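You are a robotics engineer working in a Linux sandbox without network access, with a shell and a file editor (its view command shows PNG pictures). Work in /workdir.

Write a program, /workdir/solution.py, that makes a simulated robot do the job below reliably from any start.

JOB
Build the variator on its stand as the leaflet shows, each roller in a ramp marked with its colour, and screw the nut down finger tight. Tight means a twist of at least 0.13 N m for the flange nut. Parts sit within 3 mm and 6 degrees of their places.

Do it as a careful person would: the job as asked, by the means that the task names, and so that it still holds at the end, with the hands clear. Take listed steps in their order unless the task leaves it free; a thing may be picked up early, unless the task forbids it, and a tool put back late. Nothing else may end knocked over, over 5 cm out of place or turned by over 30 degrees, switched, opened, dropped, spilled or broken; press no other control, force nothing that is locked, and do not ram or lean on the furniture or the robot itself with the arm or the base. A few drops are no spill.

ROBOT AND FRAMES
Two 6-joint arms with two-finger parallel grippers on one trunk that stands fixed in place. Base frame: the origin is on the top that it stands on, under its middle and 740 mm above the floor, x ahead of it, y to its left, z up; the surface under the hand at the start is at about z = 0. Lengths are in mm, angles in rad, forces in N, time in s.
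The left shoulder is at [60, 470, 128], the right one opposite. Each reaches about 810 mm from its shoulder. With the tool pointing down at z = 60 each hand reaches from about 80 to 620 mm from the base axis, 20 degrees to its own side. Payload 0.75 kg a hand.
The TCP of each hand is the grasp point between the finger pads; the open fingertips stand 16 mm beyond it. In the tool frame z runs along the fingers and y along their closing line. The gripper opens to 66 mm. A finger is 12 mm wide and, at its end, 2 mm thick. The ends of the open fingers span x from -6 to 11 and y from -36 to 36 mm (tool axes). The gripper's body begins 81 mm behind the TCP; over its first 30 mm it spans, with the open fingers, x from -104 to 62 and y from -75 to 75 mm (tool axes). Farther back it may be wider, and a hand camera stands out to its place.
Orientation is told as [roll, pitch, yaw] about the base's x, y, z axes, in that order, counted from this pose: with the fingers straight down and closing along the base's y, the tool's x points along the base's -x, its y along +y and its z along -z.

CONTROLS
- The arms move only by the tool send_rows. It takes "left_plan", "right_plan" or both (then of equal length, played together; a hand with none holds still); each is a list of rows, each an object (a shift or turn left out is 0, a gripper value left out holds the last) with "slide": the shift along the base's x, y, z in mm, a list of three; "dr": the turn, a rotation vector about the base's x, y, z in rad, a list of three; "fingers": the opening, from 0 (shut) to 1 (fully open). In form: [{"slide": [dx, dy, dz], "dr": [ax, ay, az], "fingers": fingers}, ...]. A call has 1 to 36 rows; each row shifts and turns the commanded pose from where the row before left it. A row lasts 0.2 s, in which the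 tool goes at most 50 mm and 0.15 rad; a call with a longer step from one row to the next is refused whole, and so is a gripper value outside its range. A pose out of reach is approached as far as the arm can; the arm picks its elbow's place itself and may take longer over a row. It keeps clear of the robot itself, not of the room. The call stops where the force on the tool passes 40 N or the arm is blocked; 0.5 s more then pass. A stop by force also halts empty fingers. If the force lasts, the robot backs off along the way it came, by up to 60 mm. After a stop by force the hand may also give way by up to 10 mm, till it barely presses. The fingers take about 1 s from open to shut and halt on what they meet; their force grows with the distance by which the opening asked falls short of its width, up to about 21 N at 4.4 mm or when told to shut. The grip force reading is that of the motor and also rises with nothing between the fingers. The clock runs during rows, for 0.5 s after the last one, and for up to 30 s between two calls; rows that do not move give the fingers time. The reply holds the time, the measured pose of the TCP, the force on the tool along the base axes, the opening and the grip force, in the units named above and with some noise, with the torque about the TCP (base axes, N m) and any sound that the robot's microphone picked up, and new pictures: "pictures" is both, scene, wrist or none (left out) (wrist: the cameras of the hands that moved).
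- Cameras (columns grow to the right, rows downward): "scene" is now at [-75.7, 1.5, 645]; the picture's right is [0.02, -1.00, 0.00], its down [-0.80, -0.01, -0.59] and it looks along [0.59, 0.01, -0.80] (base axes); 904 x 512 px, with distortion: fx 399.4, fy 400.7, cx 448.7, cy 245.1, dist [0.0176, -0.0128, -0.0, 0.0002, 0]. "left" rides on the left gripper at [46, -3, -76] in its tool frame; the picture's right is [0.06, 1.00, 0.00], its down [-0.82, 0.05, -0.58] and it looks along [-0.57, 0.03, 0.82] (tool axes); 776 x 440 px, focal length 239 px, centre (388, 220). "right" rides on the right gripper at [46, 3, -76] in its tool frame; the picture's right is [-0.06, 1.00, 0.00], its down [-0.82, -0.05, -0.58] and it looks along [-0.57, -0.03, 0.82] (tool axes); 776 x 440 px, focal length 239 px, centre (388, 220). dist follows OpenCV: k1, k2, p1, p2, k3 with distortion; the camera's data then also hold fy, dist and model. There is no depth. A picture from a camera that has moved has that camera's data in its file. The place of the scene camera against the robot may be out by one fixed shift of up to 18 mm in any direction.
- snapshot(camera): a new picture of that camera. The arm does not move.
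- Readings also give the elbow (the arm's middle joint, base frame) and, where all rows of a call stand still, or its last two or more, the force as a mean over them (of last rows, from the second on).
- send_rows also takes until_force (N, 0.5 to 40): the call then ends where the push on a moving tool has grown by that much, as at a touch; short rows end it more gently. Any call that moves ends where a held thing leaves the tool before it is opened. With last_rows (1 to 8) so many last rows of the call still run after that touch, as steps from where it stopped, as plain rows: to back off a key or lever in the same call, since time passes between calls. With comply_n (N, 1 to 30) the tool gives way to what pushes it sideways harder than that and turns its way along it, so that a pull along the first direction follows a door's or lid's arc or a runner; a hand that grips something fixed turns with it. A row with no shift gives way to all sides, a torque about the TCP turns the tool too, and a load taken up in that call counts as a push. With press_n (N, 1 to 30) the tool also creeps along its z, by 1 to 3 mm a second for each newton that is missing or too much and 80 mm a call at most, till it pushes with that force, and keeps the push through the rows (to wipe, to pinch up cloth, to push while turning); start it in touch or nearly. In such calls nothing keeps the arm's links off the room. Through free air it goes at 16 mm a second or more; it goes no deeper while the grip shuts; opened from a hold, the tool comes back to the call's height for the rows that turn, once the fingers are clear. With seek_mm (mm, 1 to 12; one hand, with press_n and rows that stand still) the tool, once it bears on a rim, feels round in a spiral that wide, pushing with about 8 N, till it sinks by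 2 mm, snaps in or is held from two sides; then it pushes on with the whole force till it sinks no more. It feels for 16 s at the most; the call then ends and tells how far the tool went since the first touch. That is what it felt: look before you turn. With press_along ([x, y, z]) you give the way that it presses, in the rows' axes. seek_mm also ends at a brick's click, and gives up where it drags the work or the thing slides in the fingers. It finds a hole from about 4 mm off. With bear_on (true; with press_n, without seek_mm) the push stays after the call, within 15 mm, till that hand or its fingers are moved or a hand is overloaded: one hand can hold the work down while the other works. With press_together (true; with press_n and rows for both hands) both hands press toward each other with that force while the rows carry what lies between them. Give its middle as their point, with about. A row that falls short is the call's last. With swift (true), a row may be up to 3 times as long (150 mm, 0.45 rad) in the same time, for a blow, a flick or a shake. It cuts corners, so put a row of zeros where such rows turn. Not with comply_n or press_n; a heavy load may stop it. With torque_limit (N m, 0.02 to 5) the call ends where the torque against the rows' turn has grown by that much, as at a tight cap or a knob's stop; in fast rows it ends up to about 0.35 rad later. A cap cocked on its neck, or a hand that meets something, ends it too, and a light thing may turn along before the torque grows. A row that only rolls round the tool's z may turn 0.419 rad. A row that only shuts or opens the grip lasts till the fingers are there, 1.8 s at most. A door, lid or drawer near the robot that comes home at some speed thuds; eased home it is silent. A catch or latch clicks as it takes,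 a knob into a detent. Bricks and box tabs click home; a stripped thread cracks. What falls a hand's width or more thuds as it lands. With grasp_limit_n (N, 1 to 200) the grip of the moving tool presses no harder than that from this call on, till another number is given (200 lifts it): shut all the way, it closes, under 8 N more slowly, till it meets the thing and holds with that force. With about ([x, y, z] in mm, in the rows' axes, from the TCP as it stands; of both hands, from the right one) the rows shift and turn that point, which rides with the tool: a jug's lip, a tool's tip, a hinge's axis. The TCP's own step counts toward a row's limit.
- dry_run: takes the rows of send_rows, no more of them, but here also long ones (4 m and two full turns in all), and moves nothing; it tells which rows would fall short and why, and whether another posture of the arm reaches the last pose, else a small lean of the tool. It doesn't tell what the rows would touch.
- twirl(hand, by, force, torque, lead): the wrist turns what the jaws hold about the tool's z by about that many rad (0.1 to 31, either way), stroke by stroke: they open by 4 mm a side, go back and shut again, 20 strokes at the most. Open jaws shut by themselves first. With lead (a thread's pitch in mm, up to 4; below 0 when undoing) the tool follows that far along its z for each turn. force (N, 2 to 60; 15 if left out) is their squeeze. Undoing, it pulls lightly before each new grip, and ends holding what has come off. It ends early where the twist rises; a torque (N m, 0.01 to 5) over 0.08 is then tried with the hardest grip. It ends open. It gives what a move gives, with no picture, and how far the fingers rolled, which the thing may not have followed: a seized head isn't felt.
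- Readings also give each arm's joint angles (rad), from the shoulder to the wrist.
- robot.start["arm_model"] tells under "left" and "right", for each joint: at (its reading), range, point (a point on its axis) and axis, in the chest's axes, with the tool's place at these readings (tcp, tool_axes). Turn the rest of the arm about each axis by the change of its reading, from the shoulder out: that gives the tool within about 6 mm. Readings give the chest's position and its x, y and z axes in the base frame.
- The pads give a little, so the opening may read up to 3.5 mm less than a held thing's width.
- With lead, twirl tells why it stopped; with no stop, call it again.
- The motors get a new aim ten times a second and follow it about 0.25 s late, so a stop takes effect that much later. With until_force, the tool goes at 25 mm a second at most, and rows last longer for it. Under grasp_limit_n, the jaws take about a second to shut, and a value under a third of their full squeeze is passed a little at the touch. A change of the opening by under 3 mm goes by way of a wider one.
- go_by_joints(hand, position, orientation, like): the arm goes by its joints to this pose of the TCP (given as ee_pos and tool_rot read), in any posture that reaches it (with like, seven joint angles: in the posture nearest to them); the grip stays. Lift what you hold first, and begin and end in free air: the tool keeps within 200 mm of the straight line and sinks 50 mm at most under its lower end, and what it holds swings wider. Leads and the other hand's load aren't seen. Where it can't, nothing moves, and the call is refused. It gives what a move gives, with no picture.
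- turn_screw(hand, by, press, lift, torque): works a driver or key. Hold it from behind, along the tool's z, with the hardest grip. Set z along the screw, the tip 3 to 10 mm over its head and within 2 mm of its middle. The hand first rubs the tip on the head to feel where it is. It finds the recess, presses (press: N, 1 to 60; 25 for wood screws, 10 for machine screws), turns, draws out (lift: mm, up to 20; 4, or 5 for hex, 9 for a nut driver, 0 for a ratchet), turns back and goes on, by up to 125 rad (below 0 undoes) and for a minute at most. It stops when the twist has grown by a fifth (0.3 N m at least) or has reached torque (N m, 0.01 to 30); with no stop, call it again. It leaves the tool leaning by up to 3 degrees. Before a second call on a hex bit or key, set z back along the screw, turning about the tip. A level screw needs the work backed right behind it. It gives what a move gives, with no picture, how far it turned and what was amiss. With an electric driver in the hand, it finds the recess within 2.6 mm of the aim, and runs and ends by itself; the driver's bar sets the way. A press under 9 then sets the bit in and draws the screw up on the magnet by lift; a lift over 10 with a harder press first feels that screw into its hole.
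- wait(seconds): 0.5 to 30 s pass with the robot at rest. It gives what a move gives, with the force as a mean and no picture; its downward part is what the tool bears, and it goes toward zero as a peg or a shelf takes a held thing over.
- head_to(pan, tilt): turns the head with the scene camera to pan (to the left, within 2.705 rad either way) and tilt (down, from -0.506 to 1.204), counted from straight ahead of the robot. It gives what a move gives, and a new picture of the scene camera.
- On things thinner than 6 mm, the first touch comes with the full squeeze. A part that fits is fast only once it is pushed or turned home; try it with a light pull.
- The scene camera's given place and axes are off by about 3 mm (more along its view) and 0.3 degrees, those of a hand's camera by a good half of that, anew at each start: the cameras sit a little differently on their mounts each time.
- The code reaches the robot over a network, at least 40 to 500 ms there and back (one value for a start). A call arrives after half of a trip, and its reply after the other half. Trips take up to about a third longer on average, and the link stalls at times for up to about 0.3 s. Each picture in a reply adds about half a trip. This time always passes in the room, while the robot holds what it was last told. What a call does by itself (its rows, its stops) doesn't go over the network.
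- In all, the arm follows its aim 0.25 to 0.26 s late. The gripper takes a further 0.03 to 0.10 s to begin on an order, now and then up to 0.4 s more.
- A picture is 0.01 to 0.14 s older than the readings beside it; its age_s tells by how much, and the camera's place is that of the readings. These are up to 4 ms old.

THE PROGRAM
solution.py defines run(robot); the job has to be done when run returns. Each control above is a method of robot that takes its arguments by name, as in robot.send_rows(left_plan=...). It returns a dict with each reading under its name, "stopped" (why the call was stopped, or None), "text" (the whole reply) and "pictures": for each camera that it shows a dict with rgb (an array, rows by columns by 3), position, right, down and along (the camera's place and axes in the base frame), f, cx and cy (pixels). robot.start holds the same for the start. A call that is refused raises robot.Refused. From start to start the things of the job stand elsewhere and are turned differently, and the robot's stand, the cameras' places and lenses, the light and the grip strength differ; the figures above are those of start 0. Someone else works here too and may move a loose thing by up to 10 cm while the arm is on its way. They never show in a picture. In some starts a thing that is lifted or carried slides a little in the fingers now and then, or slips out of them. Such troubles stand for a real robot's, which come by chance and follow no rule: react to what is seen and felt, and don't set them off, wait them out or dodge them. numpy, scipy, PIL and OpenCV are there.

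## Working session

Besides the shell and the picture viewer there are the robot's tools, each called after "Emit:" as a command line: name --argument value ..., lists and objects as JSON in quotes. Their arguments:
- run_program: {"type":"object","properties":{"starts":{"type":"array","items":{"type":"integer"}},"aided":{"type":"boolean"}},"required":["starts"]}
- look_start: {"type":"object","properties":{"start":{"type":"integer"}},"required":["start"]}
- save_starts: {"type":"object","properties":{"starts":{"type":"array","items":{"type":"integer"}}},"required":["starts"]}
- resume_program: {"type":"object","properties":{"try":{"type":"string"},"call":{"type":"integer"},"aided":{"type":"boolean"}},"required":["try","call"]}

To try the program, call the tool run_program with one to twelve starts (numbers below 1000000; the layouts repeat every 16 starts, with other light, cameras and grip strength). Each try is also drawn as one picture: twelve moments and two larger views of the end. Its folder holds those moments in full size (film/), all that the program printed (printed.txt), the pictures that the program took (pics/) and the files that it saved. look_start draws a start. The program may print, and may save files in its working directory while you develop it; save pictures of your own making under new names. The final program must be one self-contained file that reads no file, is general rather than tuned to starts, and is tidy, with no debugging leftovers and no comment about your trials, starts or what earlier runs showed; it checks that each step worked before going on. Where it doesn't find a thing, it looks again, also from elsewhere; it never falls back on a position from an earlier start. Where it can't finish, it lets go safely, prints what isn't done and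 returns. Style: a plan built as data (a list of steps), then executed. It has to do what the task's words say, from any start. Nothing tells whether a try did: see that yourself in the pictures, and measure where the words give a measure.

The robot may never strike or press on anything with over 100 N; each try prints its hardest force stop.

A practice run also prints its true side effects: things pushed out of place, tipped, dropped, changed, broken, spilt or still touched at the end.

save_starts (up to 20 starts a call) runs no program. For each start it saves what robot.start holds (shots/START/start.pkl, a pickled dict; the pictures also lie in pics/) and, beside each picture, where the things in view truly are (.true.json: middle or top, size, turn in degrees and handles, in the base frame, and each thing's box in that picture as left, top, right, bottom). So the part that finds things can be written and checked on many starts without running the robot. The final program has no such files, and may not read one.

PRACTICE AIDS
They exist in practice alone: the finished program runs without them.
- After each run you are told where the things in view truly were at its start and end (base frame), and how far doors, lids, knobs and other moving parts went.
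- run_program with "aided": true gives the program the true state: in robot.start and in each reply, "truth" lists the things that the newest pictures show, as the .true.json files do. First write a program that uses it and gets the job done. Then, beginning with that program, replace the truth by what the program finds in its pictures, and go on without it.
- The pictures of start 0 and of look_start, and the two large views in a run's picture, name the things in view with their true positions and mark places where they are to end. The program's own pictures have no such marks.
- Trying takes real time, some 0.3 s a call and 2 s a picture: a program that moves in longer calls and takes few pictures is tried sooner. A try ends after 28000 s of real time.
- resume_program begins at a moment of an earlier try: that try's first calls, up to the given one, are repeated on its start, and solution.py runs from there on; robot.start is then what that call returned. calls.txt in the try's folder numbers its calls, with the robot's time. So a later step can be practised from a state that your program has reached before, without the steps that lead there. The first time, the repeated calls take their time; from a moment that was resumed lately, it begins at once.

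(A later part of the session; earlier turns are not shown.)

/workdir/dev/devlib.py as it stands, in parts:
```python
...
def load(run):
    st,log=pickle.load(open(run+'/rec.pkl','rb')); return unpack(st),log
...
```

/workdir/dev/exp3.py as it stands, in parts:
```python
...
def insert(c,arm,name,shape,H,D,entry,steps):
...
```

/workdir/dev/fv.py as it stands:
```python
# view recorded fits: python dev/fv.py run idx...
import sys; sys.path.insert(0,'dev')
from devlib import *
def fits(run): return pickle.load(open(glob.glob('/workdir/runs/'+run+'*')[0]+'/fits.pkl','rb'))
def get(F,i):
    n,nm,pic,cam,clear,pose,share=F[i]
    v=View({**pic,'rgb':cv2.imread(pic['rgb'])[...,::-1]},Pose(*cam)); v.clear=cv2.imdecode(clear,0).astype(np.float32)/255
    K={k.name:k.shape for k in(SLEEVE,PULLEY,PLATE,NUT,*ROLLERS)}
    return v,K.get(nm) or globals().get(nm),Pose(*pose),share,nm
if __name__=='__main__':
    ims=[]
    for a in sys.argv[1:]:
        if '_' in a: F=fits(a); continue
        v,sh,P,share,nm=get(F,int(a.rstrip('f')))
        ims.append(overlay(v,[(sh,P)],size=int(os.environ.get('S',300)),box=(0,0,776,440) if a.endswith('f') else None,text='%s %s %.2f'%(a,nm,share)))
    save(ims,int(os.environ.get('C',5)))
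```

```bash
cd /workdir && cat src/1_base.py src/2_vision.py
```

```text
"""Builds the variator on its stand: sleeve, pulley, red and green rollers, ramp plate, flange nut.

The scene camera gives the rough places of the parts. The hand cameras then fit edge models of
the parts and of the stand, and every grip and every fit is steered by those pictures. The right
hand assembles; the left one passes over what lies beyond the right one's reach.
Lengths are in mm and angles in rad; z = 0 is the table.
"""
from collections import namedtuple
from copy import copy
from itertools import cycle, islice, product

import cv2
import numpy as np
from scipy.ndimage import median_filter
from scipy.optimize import least_squares
from scipy.spatial.transform import Rotation

X, Y, Z = np.eye(3)
TOOL_DOWN = np.diag([-1.0, 1.0, -1.0])
DEG = np.pi / 180


class Failed(Exception):
    """A step could not be done."""


# ---------------------------------------------------------------- geometry

def turn(vector):
    return Rotation.from_rotvec(vector).as_matrix()


def turn_vector(matrix):
    return Rotation.from_matrix(matrix).as_rotvec()


def unit(v):
    return v / np.maximum(np.linalg.norm(v, axis=-1, keepdims=True), 1e-12)


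def norm(v):
    return float(np.linalg.norm(v))


def wrap(angle, period=2 * np.pi):
    return (angle + period / 2) % period - period / 2


def heading(v):
    return float(np.arctan2(v[1], v[0]))


def toward(angle):
    return np.array([np.cos(angle), np.sin(angle), 0.0])


def flat(v):
    return np.array([v[0], v[1], 0.0])


def swing(a, b):
    """The least turn that takes direction a to direction b."""
    axis = np.cross(a, b)
    if norm(axis) < 1e-9:
        axis = np.cross(a, X if abs(a[0]) < 0.9 else Y)
    return turn(unit(axis) * np.arctan2(norm(np.cross(a, b)), a @ b))


class Pose(namedtuple("Pose", "p R")):
    """A position and a rotation matrix; a @ b chains two of them."""

    def __matmul__(self, other):
        return Pose(self.p + self.R @ other.p, self.R @ other.R)

    def inverse(self):
        return Pose(-self.R.T @ self.p, self.R.T)

    def points(self, local):
        return np.asarray(local) @ self.R.T + self.p

    def shifted(self, by):
        return Pose(self.p + by, self.R)

    def at_height(self, z):
        return Pose(flat(self.p) + z * Z, self.R)

    @property
    def axis(self):
        return self.R[:, 2]

    @property
    def tilt(self):
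        return float(np.arccos(np.clip(self.R[2, 2], -1, 1)))

    @property
    def yaw(self):
        return float(np.arctan2(self.R[1, 0] - self.R[0, 1], self.R[0, 0] + self.R[1, 1]))


def upright(p, yaw=0.0):
    return Pose(np.array(p, float), turn(yaw * Z))


def spun(pose, angle):
    """The pose, turned about its own axis."""
    return Pose(pose.p, pose.R @ turn(angle * Z))


def tool_turn(yaw, lean=0.0):
    """The tool pointing down; a lean over 0 swings the fingertips away from the hand camera."""
    return turn(yaw * Z) @ turn(-lean * Y) @ TOOL_DOWN


# ---------------------------------------------------------------- pictures and edge fitting

# Colour steps from the inside of an edge to its outside; ANY takes a step of any kind.
ANY = np.zeros(3)
LIGHT = unit(np.array([1.0, 1.0, 1.0]))
DARK = -LIGHT
BLUE = unit(np.array([-1.0, 0.0, 1.0]))
RED = 1.3 * unit(np.array([1.0, -1.6, 0.5]))                   # these two show faintly, and count for more
GREEN = 2.4 * unit(np.array([-1.0, 1.0, 0.0]))
BRASS = unit(np.array([0.4, 0.6, -1.0]))

# Corners of a finger's gripping face in the tool frame, y counted outward from that face.
FINGER = np.array([[8.9, 0.1, 17.2], [-1.2, -0.1, 16.5], [-11.8, 3.0, -11.5], [11.5, 17.3, -5.7]])
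FINGERTIP = np.array([3.8, 0.0, 16.5])

# Samples of a thing's edges: points, tangents, outward directions and colour steps.
Edges = namedtuple("Edges", "points along out tone")
# A fitted pose, with the share of its edges that were found and the number that were in view.
Fit = namedtuple("Fit", "pose share count")
FOUND, SURE = 0.5, 0.7                                         # the shares that show a thing, and leave no doubt


def share_of(fit):
    return fit.share


def improved(fit, rival):
    """The rival, if it is clearly the better fit."""
    margin = 0.1 if rival.share > SURE else 0.2
    return rival if rival.share > max(fit.share + margin, 0.8 * FOUND) else fit


class View:
    """A picture with its camera; the camera's z looks ahead and its x to the picture's right."""

    def __init__(self, picture, camera=None):
        self.rgb = np.asarray(picture["rgb"], np.float32)
        self.camera = camera or camera_of(picture)
        self.focal = np.array([picture["f"], picture.get("fy", picture["f"])], float)
        self.centre = np.array([picture["cx"], picture["cy"]], float) - 0.5
        self.dist = np.array(picture.get("dist", np.zeros(5)), float)
        self.clear = np.ones(self.rgb.shape[:2], np.float32)

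    def project(self, points):
        local = (points - self.camera.p) @ self.camera.R
        xy = local[..., :2] / np.maximum(local[..., 2:], 1.0)
        if self.dist.any():
            k1, k2, p1, p2, k3 = self.dist
            x, y = xy[..., 0], xy[..., 1]
            r2 = np.minimum(x * x + y * y, 3.0)
            gain = 1 + r2 * (k1 + r2 * (k2 + r2 * k3))
            xy = np.stack([x * gain + 2 * p1 * x * y + p2 * (r2 + 2 * x * x),
                           y * gain + 2 * p2 * x * y + p1 * (r2 + 2 * y * y)], -1)
        return xy * self.focal + self.centre

    def along_sight(self, point, z):
        """The point at this height that lies behind the same pixel."""
        return self.camera.p + (point - self.camera.p) * (z - self.camera.p[2]) / (point[2] - self.camera.p[2])

    def hue(self, points):
        """How much redder than green the picture is at these points."""
        colours = sample(self.rgb, self.project(points))
        return (colours[..., 0] - colours[..., 1]) / (colours[..., 0] + colours[..., 1] + 10)

    def warmth(self, points):
        """How much redder than blue the picture is at these points."""
        colours = sample(self.rgb, self.project(points))
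        return (colours[..., 0] - colours[..., 2]) / (colours[..., 0] + colours[..., 2] + 20)

    def sees(self, pixels):
        return sample(self.clear, pixels) > 0.99

    def hide(self, points, margin=2):
        """Masks the picture of the convex body around these points."""
        hull = cv2.convexHull(np.clip(self.project(points), -4000, 4000).round().astype(np.int32))
        cv2.fillConvexPoly(self.clear, hull, 0)
        cv2.polylines(self.clear, [hull], True, 0, 2 * margin + 1)

    def hide_fingers(self, tool, width):
        for side in (-1, 1):
            tip, heel, back, edge = FINGER
            body = np.array([tip, heel, heel + 3 * (back - heel), tip + 3 * (edge - tip),
                             tip + [0.5, 2.5, 0], [16, 70, -45], [0, 0, -45]])
            self.hide(tool.points(body * [1, side, 1] + side * width / 2 * Y))


def camera_of(picture):
    axes = np.array([picture["right"], picture["down"], picture["along"]], float).T
    return Pose(np.array(picture["position"], float), turn(turn_vector(axes)))


def sample(image, pixels):
    """The image at these pixels, interpolated; zero outside it."""
    rows = np.asarray(pixels, np.float32).reshape(-1, 2)
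    padded = np.concatenate([rows, np.zeros((512 - len(rows) % 512, 2), np.float32)]).reshape(-1, 512, 2)
    values = cv2.remap(image, padded, None, cv2.INTER_LINEAR).reshape((-1,) + image.shape[2:])
    return values[:len(rows)].reshape(np.shape(pixels)[:-1] + image.shape[2:])


def edges(points, along, out, tone):
    points = np.atleast_2d(points)
    return Edges(points, *(np.broadcast_to(v, points.shape) for v in (along, out, tone)))


def join(parts):
    return Edges(*(np.concatenate(column) for column in zip(*parts)))


def keep(part, wanted):
    return Edges(*(column[wanted] for column in part))


def line(a, b, out, tone, count, inset=0.1):
    a, b = np.array(a, float), np.array(b, float)
    return edges(a + np.linspace(inset, 1 - inset, count)[:, None] * (b - a), unit(b - a), out, tone)


def ring(radius, z, tone, count, outward=1, span=(0, 360)):
    angle = np.interp(np.arange(count) + 0.5, [0, count], span) * DEG
    radial = np.c_[np.cos(angle), np.sin(angle), np.zeros(count)]
    return edges(radius * radial + z * Z, np.cross(Z, radial), outward * radial, tone)


def turned(part, angle):
    R = turn(angle * Z)
    return Edges(part.points @ R.T, part.along @ R.T, part.out @ R.T, part.tone)


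def near_side(part, eye, near=True):
    """Those samples of a ring that lie on the side of its cylinder which the eye sees."""
    facing = np.sum((eye - part.points) * unit(part.points * [1, 1, 0]), 1) > 0
    return keep(part, facing == near)


def cylinder(radius, top):
    return np.concatenate([ring(radius, z, ANY, 16).points for z in (0, top)])


def flanks(radius, z0, z1, eye, tone, count):
    """The two outlines of a cylinder's side."""
    half = np.arccos(min(radius / max(norm(eye[:2]), 1e-6), 1.0))
    normals = [toward(heading(eye) + side * half) for side in (-1, 1)]
    both = join([line(radius * n + z0 * Z, radius * n + z1 * Z, n, tone, count) for n in normals])
    return keep(both, np.full(2 * count, half > 0.3))


def unhidden(part, eye, radius, z0, z1):
    """Those samples which a cylinder about the z axis does not hide from the eye."""
    rise = eye[2] - part.points[:, 2:]
    ends = np.clip((np.array([z0, z1]) - part.points[:, 2:]) / np.where(abs(rise) < 1e-6, 1e-6, rise), 0, 1)
    run = eye[:2] - part.points[:, :2]
    closest = -np.sum(part.points[:, :2] * run, 1) / np.maximum(np.sum(run * run, 1), 1e-9)
    t = np.clip(closest, ends.min(1), ends.max(1))
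    inside = np.linalg.norm(part.points[:, :2] + t[:, None] * run, axis=1) < radius
    return keep(part, ~inside | (ends[:, 0] == ends[:, 1]))


def outline(view, shape, pose):
    """A shape's edges as this view would show them, with their pixels and outward normals."""
    part = shape(pose.inverse().points(view.camera.p))
    pixels = view.project(pose.points(part.points))
    along = view.project(pose.points(part.points + 0.1 * part.along)) - pixels
    out = view.project(pose.points(part.points + 0.1 * part.out)) - pixels
    normals = unit(along[:, ::-1] * [1, -1])
    normals *= np.where(np.sum(normals * out, 1, keepdims=True) < 0, -1, 1)
    return part, pixels, normals


def step_strength(change, tone):
    """How much of the wanted colour step there is in these changes of colour."""
    signed = np.maximum(-np.sum(change * tone, -1), 0)
    return np.where(np.any(tone != 0, -1), signed, np.linalg.norm(change, axis=-1))


def find_edges(view, pixels, normals, tone, reach):
    """For each sample: how far along its normal the likeliest edge lies, and its strength."""
    offsets = np.arange(-reach - 1, reach + 1.01, 0.5)
    across = pixels[:, None] + normals[:, None] * offsets[:, None]
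    sideways = (normals[:, ::-1] * [1, -1])[:, None]
    colours = sum(sample(view.rgb, across + k * sideways) for k in (-1, 0, 1)) / 3
    strength = step_strength(colours[:, 2:] - colours[:, :-2], tone[:, None])
    offsets, across = offsets[2:-2], across[:, 2:-2]
    before, middle, after = strength[:, :-2], strength[:, 1:-1], strength[:, 2:]
    crest = (middle >= before) & (middle > after) & view.sees(across)
    merit = crest * np.sqrt(middle) * np.exp(-0.5 * (offsets / reach) ** 2)
    best = (np.arange(len(pixels)), merit.argmax(1))
    bend = np.minimum(before[best] - 2 * middle[best] + after[best], -1e-6)
    shift = offsets[best[1]] + np.clip(0.25 * (before[best] - after[best]) / bend, -0.5, 0.5)
    return shift, middle[best] * crest[best]


def fit_shape(view, shape, guess, slack, reaches=(6, 4, 3, 2, 2), prior=None):
    """Fits a shape's edges to the picture. slack: how far it may lie from the prior, along and
    about x, y and z."""
    pose, prior = guess, prior or guess
    stiffness = 1 / np.array(slack, float)
    for reach in reaches:
        part, pixels, normals = outline(view, shape, pose)
        seen = view.sees(pixels)
        if seen.sum() < 8:
            return Fit(guess, 0.0, 0)
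        part, pixels, normals = keep(part, seen), pixels[seen], normals[seen]
        shift, strength = find_edges(view, pixels, normals, part.tone, reach)
        found = pixels + normals * shift[:, None]
        trust = np.clip((strength - 3) / 12, 0, 1)
        for scale in np.array([0.5, 0.3, 0.2, 0.2]) * reach:
            points = pose.points(part.points)
            pixels = view.project(points)
            miss = np.sum((found - pixels) * normals, 1)
            slope = np.stack([np.sum((view.project(points + 0.01 * a) - pixels) * normals, 1) / 0.01
                              for a in (X, Y, Z)], 1)
            slope = np.c_[slope, np.cross(points - pose.p, slope)]
            weight = trust / (1 + (miss / scale) ** 2) ** 2
            off = np.r_[prior.p - pose.p, turn_vector(prior.R @ pose.R.T)]
            step = np.linalg.solve(slope.T @ (slope * weight[:, None]) + np.diag(stiffness ** 2),
                                   slope.T @ (weight * miss) + stiffness ** 2 * off)
            pose = Pose(pose.p + step[:3], turn(step[3:]) @ pose.R)
    return Fit(pose, float(np.mean((abs(miss) < 0.8) & (strength > 5))), len(miss))


def scan(view, shape, poses, shifts, blur=1.2):
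    """How well the shape's edges meet the picture's at each pose (rows) and shift (columns)."""
    smooth = cv2.GaussianBlur(view.rgb, (0, 0), blur)
    du, dv = (cv2.Sobel(smooth, cv2.CV_32F, dx, 1 - dx, ksize=1) / 2 for dx in (1, 0))
    size = np.sqrt(np.sum(du * du + dv * dv, 2, keepdims=True)) + 4.0
    du, dv = du / size * view.clear[..., None], dv / size * view.clear[..., None]
    scores = []
    for pose in poses:
        part, _, normals = outline(view, shape, pose)
        pixels = view.project(pose.points(part.points) + shifts[:, None])
        change = sample(du, pixels) * normals[:, :1] + sample(dv, pixels) * normals[:, 1:]
        seen = sample(view.clear, pixels).sum(1)
        scores.append(step_strength(change, part.tone).sum(1) / np.maximum(seen, 0.6 * len(normals)))
    return np.array(scores)


def disc(radius, step):
    """Level shifts on a grid, out to this radius."""
    ticks = np.arange(-np.floor(radius / step), radius / step + 0.01) * step
    grid = np.stack(np.meshgrid(ticks, ticks, [0.0]), -1).reshape(-1, 3)
    return grid[np.linalg.norm(grid, axis=1) <= radius]
```

```bash
cd /workdir && cat src/7_cell.py src/4_arm.py
```

```text
# ---------------------------------------------------------------- handling the parts

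HEAD_POSES = [(0.0, 0.95), (0.3, 1.0), (-0.3, 1.0)]
VANTAGES = np.array([[90, 0, 0], [-100, 0, 0], [80, -190, 0], [-80, -190, 0], [80, 200, 0], [-80, 200, 0]])

# The uppermost thing on the stand, from which the hands take their bearings: its shape and pose,
# and the height of its foot on the stand.
Landmark = namedtuple("Landmark", "shape pose seat")


class Cell:
    """The robot at its bench: it finds parts, takes them and carries them."""

    def __init__(self, robot):
        self.robot = robot
        self.arms = self.left, self.right = Arm(self, "left"), Arm(self, "right")
        self.bench = self.planner = self.landmark = None
        self.loose = KINDS + 2 * ROLLERS
        self.astray = None                                      # where a part was lost sight of

    def call(self, control, **arguments):
        reply = getattr(self.robot, control)(**arguments)
        for arm in self.arms:
            arm.read(reply)
        return reply

    def travel(self, arm, goal, opening=None, look=False):
        arm.move(*self.planner.route(arm, goal), pace=22.0 if arm.hold else 35.0, opening=opening, look=look)

    def park(self, arm):
        home = Pose(flat(arm.shoulder) + [270, 0, 200], TOOL_DOWN)
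        if norm(arm.pose.p - home.p) < 30:
            return
        if self.planner:
            self.travel(arm, home)
        else:
            arm.move(arm.within_reach(arm.pose.at_height(max(arm.pose.p[2], home.p[2]))), home)

    def survey(self, head=HEAD_POSES[0]):
        """Clears the scene camera's view and looks the bench over."""
        for arm in sorted(self.arms, key=lambda arm: abs(arm.pose.p[1] - arm.shoulder[1])):
            self.park(arm)
        pan, tilt = head
        picture = self.call("head_to", pan=pan, tilt=tilt)["pictures"]["scene"]
        bench = self.bench or Bench(picture)
        view = bench.view_of(picture)
        stand = bench.find_stand(view)
        if stand and norm(stand.p - bench.stand.p) > 12:
            moved = upright(stand.p, bench.stand.yaw + wrap(stand.yaw - bench.stand.yaw, np.pi))
            self.landmark = self.landmark._replace(pose=moved @ bench.stand.inverse() @ self.landmark.pose)
            bench.stand = moved
        bench.survey(view, self.loose)
        if not self.bench:
            bench.rails = [Post(spot, 36, RAIL_TOP) for kind in ROLLERS for spot in bench.spots[kind.name][:3]]
            self.bench, self.planner = bench, Planner(bench, self.right)
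            self.landmark = Landmark(bare_stand, bench.stand, 0.0)

    def call_up(self, arm):
        """Makes room for an arm, and has it measure its errors against the stand if it hasn't yet."""
        self.park(self.left if arm is self.right else self.right)
        if len(arm.sightings) >= 2:
            return
        shape, known, _ = self.landmark
        tips = []
        for swivel, lean, distance in ((-0.55, 0, 150), (0.45, 0.3, 130), (-1.35, 0.15, 125), (0, 0, 115)):
            tool = self.planner.viewpoint(arm, self.bench.stand.p, distance, swivel, lean)
            if tool is None or len(arm.sightings) == 3:
                continue
            self.travel(arm, tool, FULL_OPENING, look=True)
            fit = fit_shape(View(arm.picture, arm.mount), fingertips(arm.width), upright(np.zeros(3)),
                            [2, 2, 2, 1e-4, 1e-4, 1e-4], (10, 7, 5, 3, 2, 2))
            if fit.share > max(tips, default=FOUND):
                arm.mount = arm.mount.shifted(-fit.pose.p)
                tips.append(fit.share)
            view, slack = arm.look(), [20, 20, 20, 0.1, 0.1, 0.1]
            poses = [spun(known, a * DEG).shifted(dz * Z) for a in range(-9, 10, 3) for dz in (-10, 0, 10)]
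            fit = best_fit(view, shape, poses, 25 if arm.sightings else 50, slack)
            fit = max(fit, fit_shape(view, shape, fit.pose, slack, (12, 8, 6, 4, 3, 2, 2)), key=share_of)
            if fit.share > FOUND:
                arm.calibrate(known @ fit.pose.inverse() @ view.camera)
        if len(arm.sightings) < 2:
            raise Failed(f"the {arm.side} hand's camera did not make out the stand")

    # -- finding

    def look_at(self, spot, distance):
        """Points the nearer hand at a spot, and gives its arm; None if it cannot."""
        left, right = (norm(flat(spot - arm.shoulder)) for arm in self.arms)
        arm = self.right if right < max(left, 590) else self.left
        self.call_up(arm)
        for swivel in (0, 0.7, -0.7, 1.4, -1.4):
            tool = self.planner.viewpoint(arm, spot, distance, swivel)
            if tool:
                self.travel(arm, tool, FULL_OPENING, look=True)
                return arm
        return None

    def inspect(self, kind, spot):
        """Looks closely at a spot, and again if the part seems to lie off it; gives the arm that
        looked and the part's pose, or None."""
        seen = spot
        for radius in (48, 20):
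            aim, arm = seen, self.look_at(seen, 80)
            if arm is None:
                return None
            view = self.bench.hide_likenesses(arm.look())
            fit = self.bench.search(view, kind, aim, radius)
            seen = middle_of(kind, fit.pose)
            if fit.share < 0.6 * kind.proof or norm(flat(seen - aim)) < 18:
                break
        if fit.share < kind.proof or (kind is SLEEVE and self.bench.search(view, NUT, seen, 14).share > fit.share):
            return None
        self.bench.forget(kind, spot)
        self.bench.note(kind, fit.pose)
        return arm, fit.pose

    def inspect_askew(self, kind, spot):
        """The same for a part that may have fallen onto something; a second view has to bear it out."""
        top = np.clip(self.bench.ground(spot, 60), 30, 80) + 20
        heights = np.arange(self.bench.floor(spot, -70) + kind.rests[0].lift, top, 16)
        spot = flat(spot) + heights.mean() * Z
        arm = self.look_at(spot, 100)
        if arm is None:
            return None
        fit = search_askew(self.bench.hide_likenesses(arm.look()), kind, spot, heights)
        arm = fit.share > kind.proof and self.look_at(middle_of(kind, fit.pose), 65)
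        if not arm:
            return None
        view = self.bench.hide_likenesses(arm.look())
        fit = weighed(view, kind, best_fit(view, kind.shape, [fit.pose], 10, ANY_WAY))
        if fit.share < kind.proof + 0.1:
            return None
        self.bench.note(kind, fit.pose)
        return arm, fit.pose

    def looks_for(self, kind):
        """Looks where the part was last seen, then with the scene camera, then with the hands' cameras."""
        bench, astray, self.astray = self.bench, self.astray, None
        if astray is not None:
            astray = flat(astray) + (bench.floor(astray) + kind.height / 2) * Z
            yield bench.off_base(astray) > 30 and self.inspect(kind, astray)
            yield self.inspect_askew(kind, astray)
        yield from (self.inspect(kind, spot) for spot in bench.spots[kind.name][:1])
        for count, head in enumerate(HEAD_POSES, 2):
            self.survey(head)
            yield from (self.inspect(kind, spot) for spot in bench.spots[kind.name][:count])
        yield from (self.inspect_askew(kind, spot) for spot in [bench.stand.p] + bench.spots[kind.name][:2])
        for offset in VANTAGES:
            arm = self.look_at(bench.stand.p + offset, 220)
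            if arm:
                yield from (self.inspect(kind, spot) for spot in bench.spots_in(arm.look(), self.loose, kind)[:2])

    def find(self, kind):
        found = next(filter(None, self.looks_for(kind)), None)
        if found is None:
            raise Failed(f"no {kind.name} was found")
        return found

    # -- taking and setting down

    def follow(self, arm, kind, part, shift):
        """The part's pose as the hand sees it now."""
        view, slack = arm.look(), slack_of(kind, part, shift)
        fit = fit_shape(view, kind.shape, part, slack, (2 * shift, 6, 4, 3, 2, 2))
        if fit.share < SURE:
            poses = [pose.shifted(dz * Z) for pose in slightly_spun(kind, part) for dz in (-2, 0, 2)]
            fit = improved(fit, best_fit(view, kind.shape, poses, shift, slack))
        if fit.share < 0.7 * kind.proof or norm(fit.pose.p - part.p) > 2.5 * shift:
            raise Failed(f"the {kind.name} is no longer where it was seen")
        return fit.pose

    def pick(self, arm, kind, part, tool):
        """Takes a part with this grip, looking again on the way in."""
        grip, width = part.inverse() @ tool, width_of(kind, tool.inverse() @ part)
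        tips = tool.points(FINGERTIP)
        clear = 8 + np.max((tips - part.points(cylinder(min(kind.radius, 16), kind.height))) @ tool.axis)
        roomy = self.planner.allows(arm, tool, width + SPARE_OPENING, 1, middle_of(kind, part))
        spare = SPARE_OPENING if roomy else SCANT_OPENING
        self.travel(arm, backed(tool, clear + 15), width + spare)
        arm.move(backed(tool, clear), pace=12.0, look=True)
        part = self.follow(arm, kind, part, 5)
        arm.move(backed(part @ grip, clear - 4), part @ grip, pace=8.0)
        for _ in range(3):
            arm.settle(part @ grip, 0.7)
            part = self.follow(arm, kind, part, 3)
            if norm((part @ grip).p - arm.pose.p) < 1.3:
                break
        held = arm.pose.inverse() @ part
        if not arm.close_on(width, spare):
            arm.settle(backed(arm.pose, 2), 0.7)
            part = self.follow(arm, kind, part, 3)
            held = arm.pose.inverse() @ part
            if not arm.close_on(width, spare):
                raise Failed(f"the fingers did not close well on the {kind.name}")
        self.bench.forget(kind, middle_of(kind, part))
        arm.hold = Hold(kind, held.shifted(-held.points(kind.grip * Z)[1] * Y), arm.width)
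        arm.move(arm.within_reach(arm.pose.shifted(22 * Z)), pace=10.0, look=True)
        self.check_hold(arm)

    def check_hold(self, arm):
        """Measures how the part lies in the fingers; it may have turned, slid or swung there. A held
        roller shows too little of itself to tell its depth."""
        kind, held, _ = arm.hold
        view, slack = arm.look(upright(np.zeros(3))), [2, 0.7, 2, 0.02, 1e-4 if by_its_ends(held) else 0.05, 0.02]
        fit = fit_shape(view, kind.shape, held, slack)
        enough, depths = (FOUND, [0]) if kind in ROLLERS else (SURE, [-3, 0, 3, 6, 10])
        if fit.share < enough:
            pivot = Pose(held.points(kind.grip * Z), np.eye(3))
            for swings in [[0]] if by_its_ends(held) else [[0], [-24, -16, -8, 8, 16, 24]]:
                poses = [pivot @ Pose(dz * Z, turn(a * DEG * Y)) @ pivot.inverse() @ pose
                         for dz, a, pose in product(depths, swings, slightly_spun(kind, held))]
                poses = [pose for pose in poses if between_fingers(kind, pose)] or [held]
                rival = best_fit(view, kind.shape, poses, 6, slack, lambda shifts: shifts[:, 1] == 0)
                fit = improved(fit, rival) if between_fingers(kind, rival.pose) else fit
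        if kind.is_disc:
            poses = [spun(fit.pose, a * DEG) for a in np.arange(-15, 16, 1.5)]
            fit = max(fit, best_fit(view, kind.shape, poses, 1, slack), key=share_of)
        if fit.share > 0.5 * FOUND:
            arm.hold = arm.hold._replace(pose=fit.pose)

    def let_go(self, arm, spare, rise):
        arm.relax()
        arm.set_fingers(arm.width + spare)
        arm.move(arm.within_reach(arm.pose.shifted(rise * Z)), pace=10.0, free=False)

    def set_down(self, arm, landing):
        kind = arm.hold.kind
        self.travel(arm, landing.shifted(14 * Z) @ arm.hold.pose.inverse(), look=True)
        self.check_hold(arm)
        tool = landing @ arm.hold.pose.inverse()
        arm.move(tool.shifted(6 * Z), pace=8.0)
        for depth in (2, 6, 10):
            arm.move(tool.shifted(-depth * Z), pace=4.0, free=False)
            if arm.pose.p[2] > tool.p[2] - depth + 1.8:
                break
        self.let_go(arm, SPARE_OPENING, 25)
        self.bench.note(kind, landing)

    def put_aside(self, arm):
        """Sets down whatever the hand holds."""
        kind, held, _ = arm.hold
        places = self.bench.places(kind, arm.pose.p, self.right.shoulder)
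        for level in (kind in ROLLERS, kind not in ROLLERS):
            landing = self.planner.landing(arm, kind, held, places, level)
            if landing:
                return self.set_down(arm, landing)
        raise Failed(f"no place was found for the {kind.name}")

    def fetch(self, kind):
        """Gets a part into the right hand, passing it over or setting it upright first if need be."""
        for arm in self.arms:
            if arm.hold:
                self.put_aside(arm)
        for _ in range(5):
            arm, part = self.find(kind)
            tool = self.planner.fitting_grip(kind, part) if arm is self.right else None
            if tool:
                return self.pick(arm, kind, part, tool)
            part, tool, landing = self.planner.transfer(arm, kind, part)
            self.pick(arm, kind, part, tool)
            self.set_down(arm, landing)
        raise Failed(f"the {kind.name} could not be brought within reach")


# ---------------------------------------------------------------- the arms

FULL_OPENING = 66.0
MOST_ROWS = 36                                                 # in one call
REACH = 580.0                                                  # shoulder to wrist, elbow still bent
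SHOULDER = np.eye(6)[1]
PLAY = np.array([2.0, 8.0, 6.5, 1.3, 3.5, 1.8]) * 1e-3         # friction holds the joints back by this
PLAY_PER_MM, SAG_PER_MM = 22e-6, 55e-6                         # the shoulder's, for each mm of lever

# What a hand holds: the kind of part, its pose in the tool frame, and the opening that it takes.
Hold = namedtuple("Hold", "kind pose width")


class Arm:
    """One arm. Its poses are true ones: the readings corrected by what its camera has measured."""

    def __init__(self, cell, side):
        start = cell.robot.start
        model = start["arm_model"][side]
        chest = Pose(np.array(start["chest position"]), np.array(start["chest axes"]).T)
        self.cell, self.side = cell, side
        self.used = [i for i, axis in enumerate(model["axis"]) if any(axis)]
        self.rest = np.array(model["at"])[self.used]
        self.limits = np.array(model["range"])[self.used]
        self.pivots = chest.points(np.array(model["point"])[self.used])
        self.axes = unit(np.array(model["axis"])[self.used] @ chest.R.T)
        self.tool = chest @ Pose(np.array(model["tcp"]), turn(turn_vector(np.array(model["tool_axes"]).T)))
        self.shoulder = self.pivots[1]
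        self.hand_length = norm(self.tool.p - self.pivots[4])
        self.errors = np.zeros(15)
        self.sightings = []
        self.sense = np.zeros(6)                                # the way each joint last went
        self.offset = self.usual = np.zeros(6)                  # what the orders lacked lately, and on average
        self.hold = None
        self.read(start)
        self.order = self.q.copy()
        tool = self.chain(self.q)[0]
        if norm(turn_vector(tool.R @ TOOL_DOWN)) < 0.1:         # it was told to point straight down
            self.order = self.solve(Pose(tool.p, TOOL_DOWN), self.q)
        self.mount = tool.inverse() @ camera_of(start["pictures"][side])

    # -- kinematics

    def chain(self, q):
        """The tool's pose at these joint angles, and its Jacobian."""
        link, axes, pivots = Pose(np.zeros(3), np.eye(3)), [], []
        turns = turn(self.axes * (q - self.rest)[:, None])
        for axis, pivot, R in zip(self.axes, self.pivots, turns):
            axes.append(link.R @ axis)
            pivots.append(link.points(pivot))
            link = link @ Pose(pivot - R @ pivot, R)
        tool = link @ self.tool
        return tool, np.r_[np.cross(axes, tool.p - np.array(pivots)).T, np.array(axes).T]

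    def solve(self, pose, q):
        """The joint angles near q that give this pose, or None."""
        for _ in range(40):
            tool, jacobian = self.chain(q)
            miss = np.r_[pose.p - tool.p, turn_vector(pose.R @ tool.R.T)]
            step = np.linalg.lstsq(jacobian, miss, rcond=1e-7)[0]
            q = q + step * min(1.0, 0.3 / max(abs(step).max(), 1e-12))
            if abs(step).max() < 1e-6:
                return q
        return None

    def true_pose(self, q, errors=None):
        """errors: six joint offsets, the base's shift, and the tool's shift and turn."""
        e = self.errors if errors is None else errors
        return (self.chain(q + e[:6])[0] @ Pose(e[9:12], turn(e[12:]))).shifted(e[6:9])

    def joints_for(self, pose, seed=None):
        """The readings at which the tool truly has this pose; None if it is out of reach."""
        e = self.errors
        plain = pose.shifted(-e[6:9]) @ Pose(e[9:12], turn(e[12:])).inverse()
        wrist = plain.p - self.hand_length * plain.axis - self.shoulder
        if norm(wrist) > REACH + 14:
            return None
        if seed is None:
            bearing = heading(wrist) * self.axes[0, 2]
            roll = wrap(heading(wrist) - heading(plain.R[:, 1]) + np.pi / 2) * (self.axes[5] @ self.tool.axis)
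            seed = np.array([bearing, 0.2, 1.3, 0.0, 1.5, roll])
        q = self.solve(plain, seed + e[:6])
        if q is None:
            return None
        q = q - e[:6]
        inside = np.all((q > self.limits[:, 0] + 0.03) & (q < self.limits[:, 1] - 0.03))
        return q if inside else None

    def stretch(self, pose):
        """How far from the shoulder the wrist is with the tool at this pose."""
        return norm(pose.p - self.errors[6:9] - self.hand_length * pose.axis - self.shoulder)

    def reaches(self, *poses):
        """Whether the arm takes these poses with room to spare in its joints."""
        if not all(220 < self.stretch(pose) < REACH for pose in poses):
            return False
        low, high = self.limits.T
        return all(q is not None and q[4] > 0.35 and np.all((q > low + 0.1) & (q < high - 0.1))
                   for q in map(self.joints_for, poses))

    def within_reach(self, pose):
        """The pose, drawn in toward the shoulder as far as need be."""
        for by in range(0, 200, 5):
            drawn = pose.shifted(-by * toward(self.bearing(pose.p)))
            if self.stretch(drawn) <= REACH:
                return drawn
        raise Failed(f"the {self.side} hand cannot reach {pose.p.round()}")

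    def bearing(self, point):
        return heading(point - self.shoulder)

    def read(self, reply):
        angles = Rotation.from_euler("xyz", reply[self.side + "_tool_rot"])
        told = Pose(np.array(reply[self.side + "_ee_pos"], float), angles.as_matrix() @ TOOL_DOWN)
        rough = np.array(reply[self.side + "_joint angles"])[self.used]
        exact = self.solve(told, rough)
        self.q = exact if exact is not None and abs(exact - rough).max() < 0.02 else rough
        self.width = reply[self.side + "_width"]
        self.twist = abs(np.dot(reply[self.side + "_wrist_torque"], told.axis))
        self.picture = reply["pictures"].get(self.side) if reply.get("pictures") else None

    @property
    def pose(self):
        return self.true_pose(self.q)

    def calibrate(self, camera):
        """Learns the arm's errors from one more true pose of its camera."""
        self.sightings.append((self.q.copy(), camera))
        spread = np.r_[np.array([1, 0.5, 0.7, 3, 3, 4]) * DEG, [12, 12, 3], [1, 1, 1], np.full(3, 0.2 * DEG)]

        def misses(errors):
            found = [(self.true_pose(q, errors), seen @ self.mount.inverse()) for q, seen in self.sightings]
            return np.concatenate([errors / spread] + [
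                np.r_[(a.p - b.p) / 0.4, turn_vector(a.R @ b.R.T) / (0.12 * DEG)] for a, b in found])

        self.errors = least_squares(misses, self.errors, x_scale=spread).x

    # -- moving

    def track(self, goals, pace):
        """Joint angles along straight lines through the goals, a row apart."""
        track = [self.q]
        for goal in goals:
            first, begin = track[-1], self.true_pose(track[-1])
            last = self.joints_for(goal)
            if last is None:
                raise Failed(f"the {self.side} hand cannot reach {goal.p.round()}")
            turning = max(norm(turn_vector(goal.R @ begin.R.T)), abs(last - first)[3:].max())
            rows = int(np.ceil(max(norm(goal.p - begin.p) / pace, turning / 0.12, 1)))
            for t in np.arange(1, rows) / rows:
                between = first + t * (last - first)
                wanted = Pose(begin.p + t * (goal.p - begin.p), self.true_pose(between).R)
                straight = self.joints_for(wanted, between)
                track.append(between if straight is None else straight)
            track.append(last)
        return np.array(track)

    def play_rows(self, rows, order, look=False, **limits):
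        """Plays rows that lead to this joint order, and tells why they were stopped, if they were."""
        self.order = order
        for first in range(0, len(rows), MOST_ROWS):
            plan = {self.side + "_plan": rows[first:first + MOST_ROWS]}
            pictures = "wrist" if look and first + MOST_ROWS >= len(rows) else "none"
            reply = self.cell.call("send_rows", pictures=pictures, **plan, **limits)
            stopped = reply["stopped"] or ("out of reach" if "out of reach" in reply["text"] else None)
            if stopped:
                self.order = self.resting_order()
                break
        if self.hold and self.width < self.hold.width - 5:
            lost, self.hold = self.hold, None
            self.cell.astray = middle_of(lost.kind, self.pose @ lost.pose)
            raise Failed(f"the {lost.kind.name} slipped out of the {self.side} hand")
        return stopped

    def send(self, orders, opening=None, look=False):
        """Plays these joint orders as rows."""
        rows, poses = [], [self.chain(q)[0] for q in [self.order] + list(orders)]
        for a, b in zip(poses, poses[1:]):
            slide, dr = b.p - a.p, turn_vector(b.R @ a.R.T)
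            parts = int(max(norm(slide) / 49, norm(dr) / 0.147)) + 1
            rows += [{"slide": (slide / parts).tolist(), "dr": (dr / parts).tolist()} for _ in range(parts)]
        if opening is not None:
            rows[0]["fingers"] = opening / FULL_OPENING
        stopped = self.play_rows(rows, orders[-1], look)
        if stopped:
            raise Failed(f"the {self.side} hand was stopped: {stopped}")

    def roll(self, by, step, look=False, **limits):
        """Turns the last joint alone, and tells whether a limit stopped it."""
        count = max(int(np.ceil(abs(by) / step)), 1)
        row = {"dr": (self.chain(self.order)[0].axis * by / count).tolist()}
        self.sense[5] = np.sign(by)
        return bool(self.play_rows([row] * count, self.order + by * np.eye(6)[5], look, **limits))

    def order_for(self, q):
        """The order that brings the joints to q against the arm's weight and their friction."""
        lever = norm(flat(self.chain(q)[0].p - self.shoulder)) * SHOULDER
        return q + self.offset - SAG_PER_MM * lever + self.sense * (PLAY + PLAY_PER_MM * lever)

    def resting_order(self):
        """The order that holds the arm where it is, pushing no way; a stop leaves it with this one."""
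        self.sense, self.offset = np.zeros(6), self.usual
        return self.order_for(self.q)

    def move(self, *goals, pace=35.0, opening=None, look=False, free=True):
        """Goes through these poses. Where a free move, which touches nothing, falls short, the
        orders that follow make up for it."""
        track = self.track(goals, pace)
        steps = np.diff(track, axis=0) * (np.ptp(track, axis=0) > 6e-4)
        orders = []
        for q, step in zip(track, np.r_[steps[:1], steps]):
            self.sense = np.where(step == 0, self.sense, np.sign(step))
            orders.append(self.order_for(q))
        overstretched = self.stretch(self.pose) > REACH + 10
        self.send(orders[overstretched:] + orders[-1:], opening, look)
        if free:
            self.offset = self.offset + 0.7 * np.clip(track[-1] - self.q, -0.02, 0.02)
            self.usual = self.usual + 0.15 * (self.offset - self.usual)

    def settle(self, goal, within=0.6):
        """Goes to a pose and corrects until the readings agree with it."""
        for _ in range(6):
            miss = goal.p - self.pose.p
            if norm(miss * [1, 1, 0.5]) < within and norm(turn_vector(goal.R @ self.pose.R.T)) < within * DEG:
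                break
            self.move(goal, pace=12.0)

    def relax(self, down=0.0):
        """Stops pushing against whatever the hand touches, but for aiming this far down. The wrist
        takes no part in that, as it would push sideways."""
        sinking = np.linalg.solve(self.chain(self.q)[1], np.r_[-down * Z, np.zeros(3)])
        self.send([self.resting_order() + np.r_[sinking[:3], np.zeros(3)]])

    def set_fingers(self, opening):
        self.hold = None
        self.play_rows([{"fingers": opening / FULL_OPENING}], self.order)

    def close_on(self, width, spare):
        """Shuts the fingers and tells whether they met a thing of this width; if not they open again."""
        self.set_fingers(0)
        if abs(self.width - width + 0.7) < 2.5:
            return True
        self.set_fingers(width + spare)
        return False

    def look(self, tool=None):
        """The hand camera's view, in the frame in which the tool has this pose."""
        if self.picture is None:
            self.picture = self.cell.robot.snapshot(camera=self.side)["pictures"][self.side]
        tool = tool or self.pose
        view = View(self.picture, tool @ self.mount)
        view.hide_fingers(tool, self.width)
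        return view
```

```bash
cd /workdir && awk '$2>=220 && $2<=262' runs/032_start153/out.txt | cut -c1-190 | head -70
```

```text
 391 220      settle ->  [-0.4  0.2  0.3]
 391 221      #95 green roller fit[ 246.  -208.5   19.6]<t90 y90> sh0.93 n44 d [ 0.1 -0.2 -0.6]
 392 222      set_fingers ->  0 w 13.0
 394 223      #96 green roller fit[ 3.7 -6.7 14.8]<t90 y91> sh0.95 n20 d [ 0.1 -0.  -0.5]
 397 224    #97 pulley fit[294.6 -66.3  33.7]<t0 y32> sh0.85 n255 d [-0.1  0.   0.4]
 397 224    line_up  7
 397 224      #98 green roller fit[ 3.5 -6.5 15. ]<t90 y91> sh0.80 n20 d [-0.2  0.1  0.2]
 397 224      #99 pulley fit[294.6 -66.3  33.7]<t0 y32> sh0.85 n255 d [0. 0. 0.]
 406 231      settle ->  [ 0.5 -0.  -0. ]
 406 231    lower [317.4 -86.1  54.1]<t90 y61> -0.00
 408 233      #100 green roller fit[ 3.3 -6.6 14.9]<t90 y90> sh0.60 n20 d [-0.2 -0.1 -0. ]
 408 233      feel_in [317.4 -86.1  54.1]<t90 y61>
 449 254      feel_in -> False 
 449 254      FAILED the green roller does not reach its seat
 452 256    line_up  7
 452 256      #101 green roller fit[ 3.3 -6.6 15.1]<t90 y90> sh0.80 n20 d [-0.   0.   0.2]
 452 256      #102 pulley fit[294.7 -66.3  33.4]<t0 y34> sh0.88 n268 d [ 0.1 -0.  -0.3]
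 457 259      settle ->  [ 0.1  0.1 -0.1]
 457 259    lower [318.2 -85.2  53.7]<t90 y63> -0.00
 459 261    lower ->  gap -0.9 
```

```bash
cd /workdir && C=4 S=380 python dev/fv.py 032_start153 98 99 100 100f 101 102 102f 103; python - <<'E'
import pickle,sys
sys.path.insert(0,'dev')
r=pickle.load(open('runs/032_start153/rec.pkl','rb'))
print(type(r),len(r))
x=r[231]
print(type(x), list(x.keys()) if hasattr(x,'keys') else [type(a) for a in x])
E
```

```text
<class 'tuple'> 2Traceback (most recent call last):
  File "<stdin>", line 5, in <module>
IndexError: tuple index out of range
```

View /workdir/v/a.png

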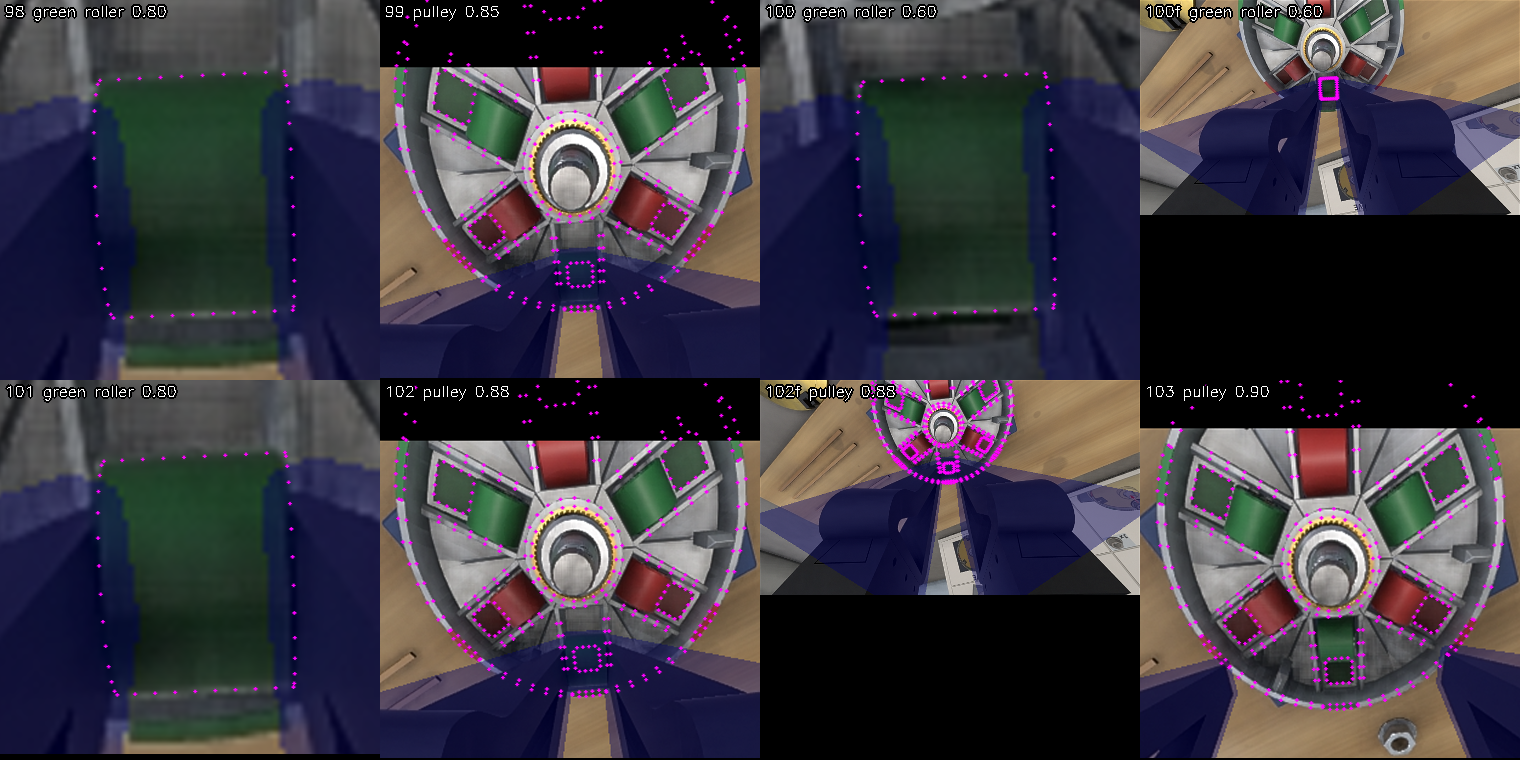

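```bash
cd /workdir && cat dev/hooks.py | head -130; cat dev/feels.py
```

```text
# ======== development harness (not part of the final program)
import signal, pickle, traceback, glob, os, sys, time, functools
np.set_printoptions(precision=1,suppress=True,linewidth=200)
cv2.setNumThreads(1)
REPLAY=None
class Recorder:
    def __init__(s,robot):
        s.r=robot; s.Refused=getattr(robot,'Refused',KeyError); s.log=[]; s.t=0; s.old=[]; s.truth=[]
        if REPLAY:
            st,log=pickle.load(open(glob.glob('/workdir/runs/'+REPLAY[0]+'*')[0]+'/rec.pkl','rb')); s.st=st; s.start=s.unpack(st); s.old=log[:REPLAY[1]]
        else: s.start=robot.start; s.st=s.pack(s.start,'start')
    def pack(s,r,tag):
        r=dict(r); out={}
        for k,p in (r.get('pictures') or {}).items():
            f=os.path.abspath(f'rec/{tag}_{k}.png'); os.makedirs('rec',exist_ok=True); cv2.imwrite(f,p['rgb'][...,::-1],[cv2.IMWRITE_PNG_COMPRESSION,1]); out[k]={**p,'rgb':f}
        r['pictures']=out; return r
    def unpack(s,r):
        r=dict(r); r['pictures']={k:{**p,'rgb':cv2.imread(p['rgb'])[...,::-1].copy()} for k,p in r['pictures'].items()}; return r
    def __getattr__(s,name):
        def f(**a):
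            n=len(s.log); signal.setitimer(signal.ITIMER_PROF,240)
            if s.t>1800: raise SystemError('too long')
            if n<len(s.old):
                assert s.old[n][0]==name,(n,name,s.old[n][0]); s.log.append(s.old[n]); r=s.unpack(s.old[n][2])
                if n+1==len(s.old): print('---- live')
            else:
                r=getattr(s.r,name)(**a); s.log.append((name,a,s.pack(r,n+1)))
                if n%10==0: s.dump()
            s.t=r.get('t',s.t); s.last=r
            if r.get('truth'): s.truth=r['truth']
            if r.get('stopped'): say('STOPPED',r['stopped'])
            if r.get('sound'): say('SOUND',r['sound'])
            return r
        return f
    def dump(s): pickle.dump((s.st,s.log),open('rec.pkl','wb'))
REC=None; DEPTH=[0]; FITS=[]
def say(*a): print('%4d %3d'%(REC.t,len(REC.log)),'  '*DEPTH[0],*a,flush=True)
def show(x):
    if isinstance(x,Kind): return x.name
    if isinstance(x,Arm): return x.side
    if isinstance(x,Fit): return 'fit%s sh%.2f n%d'%(show(x.pose),x.share,x.count)
    if isinstance(x,Pose): return '%s<t%.0f y%.0f>'%(x.p,min(x.tilt,np.pi-x.tilt)/DEG,(yaw_of(x) if x.tilt>2 else x.yaw if x.tilt<1.2 else heading(x.axis))/DEG)
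    if isinstance(x,View) or callable(x): return ''
    if isinstance(x,(tuple,list)): return '('+' '.join(map(show,x))+')'
    if isinstance(x,float): return '%.2f'%x
    return str(x)
def traced(cls,name,after=None,quiet=False):
    f=getattr(cls,name)
    @functools.wraps(f)
    def g(self,*a,**k):
        if not quiet: say(name,*map(show,a))
        DEPTH[0]+=1
        try: r=f(self,*a,**k)
        except Failed as e: say('FAILED',e); raise
        finally: DEPTH[0]-=1
        if quiet or r is not None or after: say(name,"->",show(r) if r is not None and name!="roll" else "",after(self,*a) if after else '')
        return r
    setattr(cls,name,g); return g
def watched(name):
    f=globals()[name]
    def g(view,what,*a,**k):
        g0=getattr(watched,'inside',0); watched.inside=g0+1
        try: r=f(view,what,*a,**k)
        finally: watched.inside=g0
        if not g0 and view.rgb.shape[0]==440 and not (callable(what) and 'fingertips' in what.__qualname__ and r.share>.8):
            sh=what.shape if isinstance(what,Kind) else what; nm=what.name if isinstance(what,Kind) else next((k.name for k in ROLLERS if k.shape is sh),sh.__name__)
            pic=next(p['pictures'] for _,_,p in REC.log[::-1] if any(k!='scene' for k in p['pictures'])); pic=next(v for k,v in pic.items() if k!='scene')
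            FITS.append((len(REC.log),nm,pic,tuple(view.camera),cv2.imencode('.png',(view.clear*255).astype(np.uint8))[1],tuple(r.pose),r.share))
            g1=a[0][0] if name=='best_fit' else a[1] if name=='search' else a[0]
            say('#%d'%(len(FITS)-1),nm,show(r),'d',r.pose.p-(g1.p if isinstance(g1,Pose) else g1))
        return r
    globals()[name]=g
def truth(name): return [(t['centre'],t.get('yaw'),t.get('tilt')) for t in REC.truth if name in t['name']]
def instrument():
    global PLAN
    for n in('fit_shape','best_fit','search','search_askew'): watched(n)
    for n in('inspect','inspect_askew','pick','set_down','put_aside','feel_in','line_up'): traced(Builder,n)
    traced(Builder,'survey',lambda s,*a:' '.join(k[:3]+k[-2:]+':'+''.join('%d,%d;'%(p[0],p[1]) for p in v[:4]) for k,v in s.bench.spots.items()))
    traced(Builder,'lower',lambda s,seat,end:'gap %.1f %s'%(s.gap(seat),truth(s.right.hold.kind.name.split()[-1]) if s.right.hold.kind not in ROLLERS else ''))
    traced(Builder,'grip_nut',lambda s:'w %.1f %s'%(s.right.width,truth('nut')),True)
    traced(Planner,'transfer',quiet=True)
    traced(Arm,'calibrate',lambda s,c:'%s %s'%(s.errors[:6]/DEG,s.errors[6:12]),True)
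    traced(Arm,'set_fingers',lambda s,o:'%s w %.1f'%(round(o),s.width),True)
    traced(Arm,'roll',lambda s,*a:'q %.2f lag %.3f twist %.2f z %.1f'%(s.q[5],s.order[5]-s.q[5],s.twist,s.pose.p[2]),True)
    traced(Arm,'settle',lambda s,g,*a:'%s'%(g.p-s.pose.p),True)
    new={}
    for st in PLAN:
        for f in(st.action,st.check):
            if f.__name__ not in new: new[f.__name__]=traced(Builder,f.__name__)
    PLAN=[st._replace(action=new[st.action.__name__],check=new[st.check.__name__]) for st in PLAN]
run0=run
def run(robot):
    global REC
    REC=Recorder(robot); out=sys.stdout; sys.stdout=open('out.txt','w'); t0=time.process_time()
    def hang(*a): raise SystemError('hang')
    signal.signal(signal.SIGPROF,hang); signal.setitimer(signal.ITIMER_PROF,240)
    try: instrument(); run0(REC)
    except Exception: traceback.print_exc(file=sys.stdout)
    signal.setitimer(signal.ITIMER_PROF,0); import resource; print('cpu %.0f mem %d'%(time.process_time()-t0,resource.getrusage(0).ru_maxrss//1000))
    sys.stdout.close(); sys.stdout=out; REC.dump(); pickle.dump(FITS,open('fits.pkl','wb'))
import sys,glob,re
for r in sys.argv[1:]:
  for d in sorted(glob.glob('runs/'+r+'*')):
    L=open(d+'/out.txt').read().split('\n'); o=[]; kind=''
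    for i,l in enumerate(L):
        m=re.search(r'pick \w+ (\D+) \[',l)
        if m: kind=m.group(1)
        if 'feel_in [' in l:
            n=int(L[i+1].split()[1])-int(l.split()[1]); o.append('%s@%s(%d)'%(kind.split()[-1],l.split()[-1],n))
    print(d[5:],*o)
```

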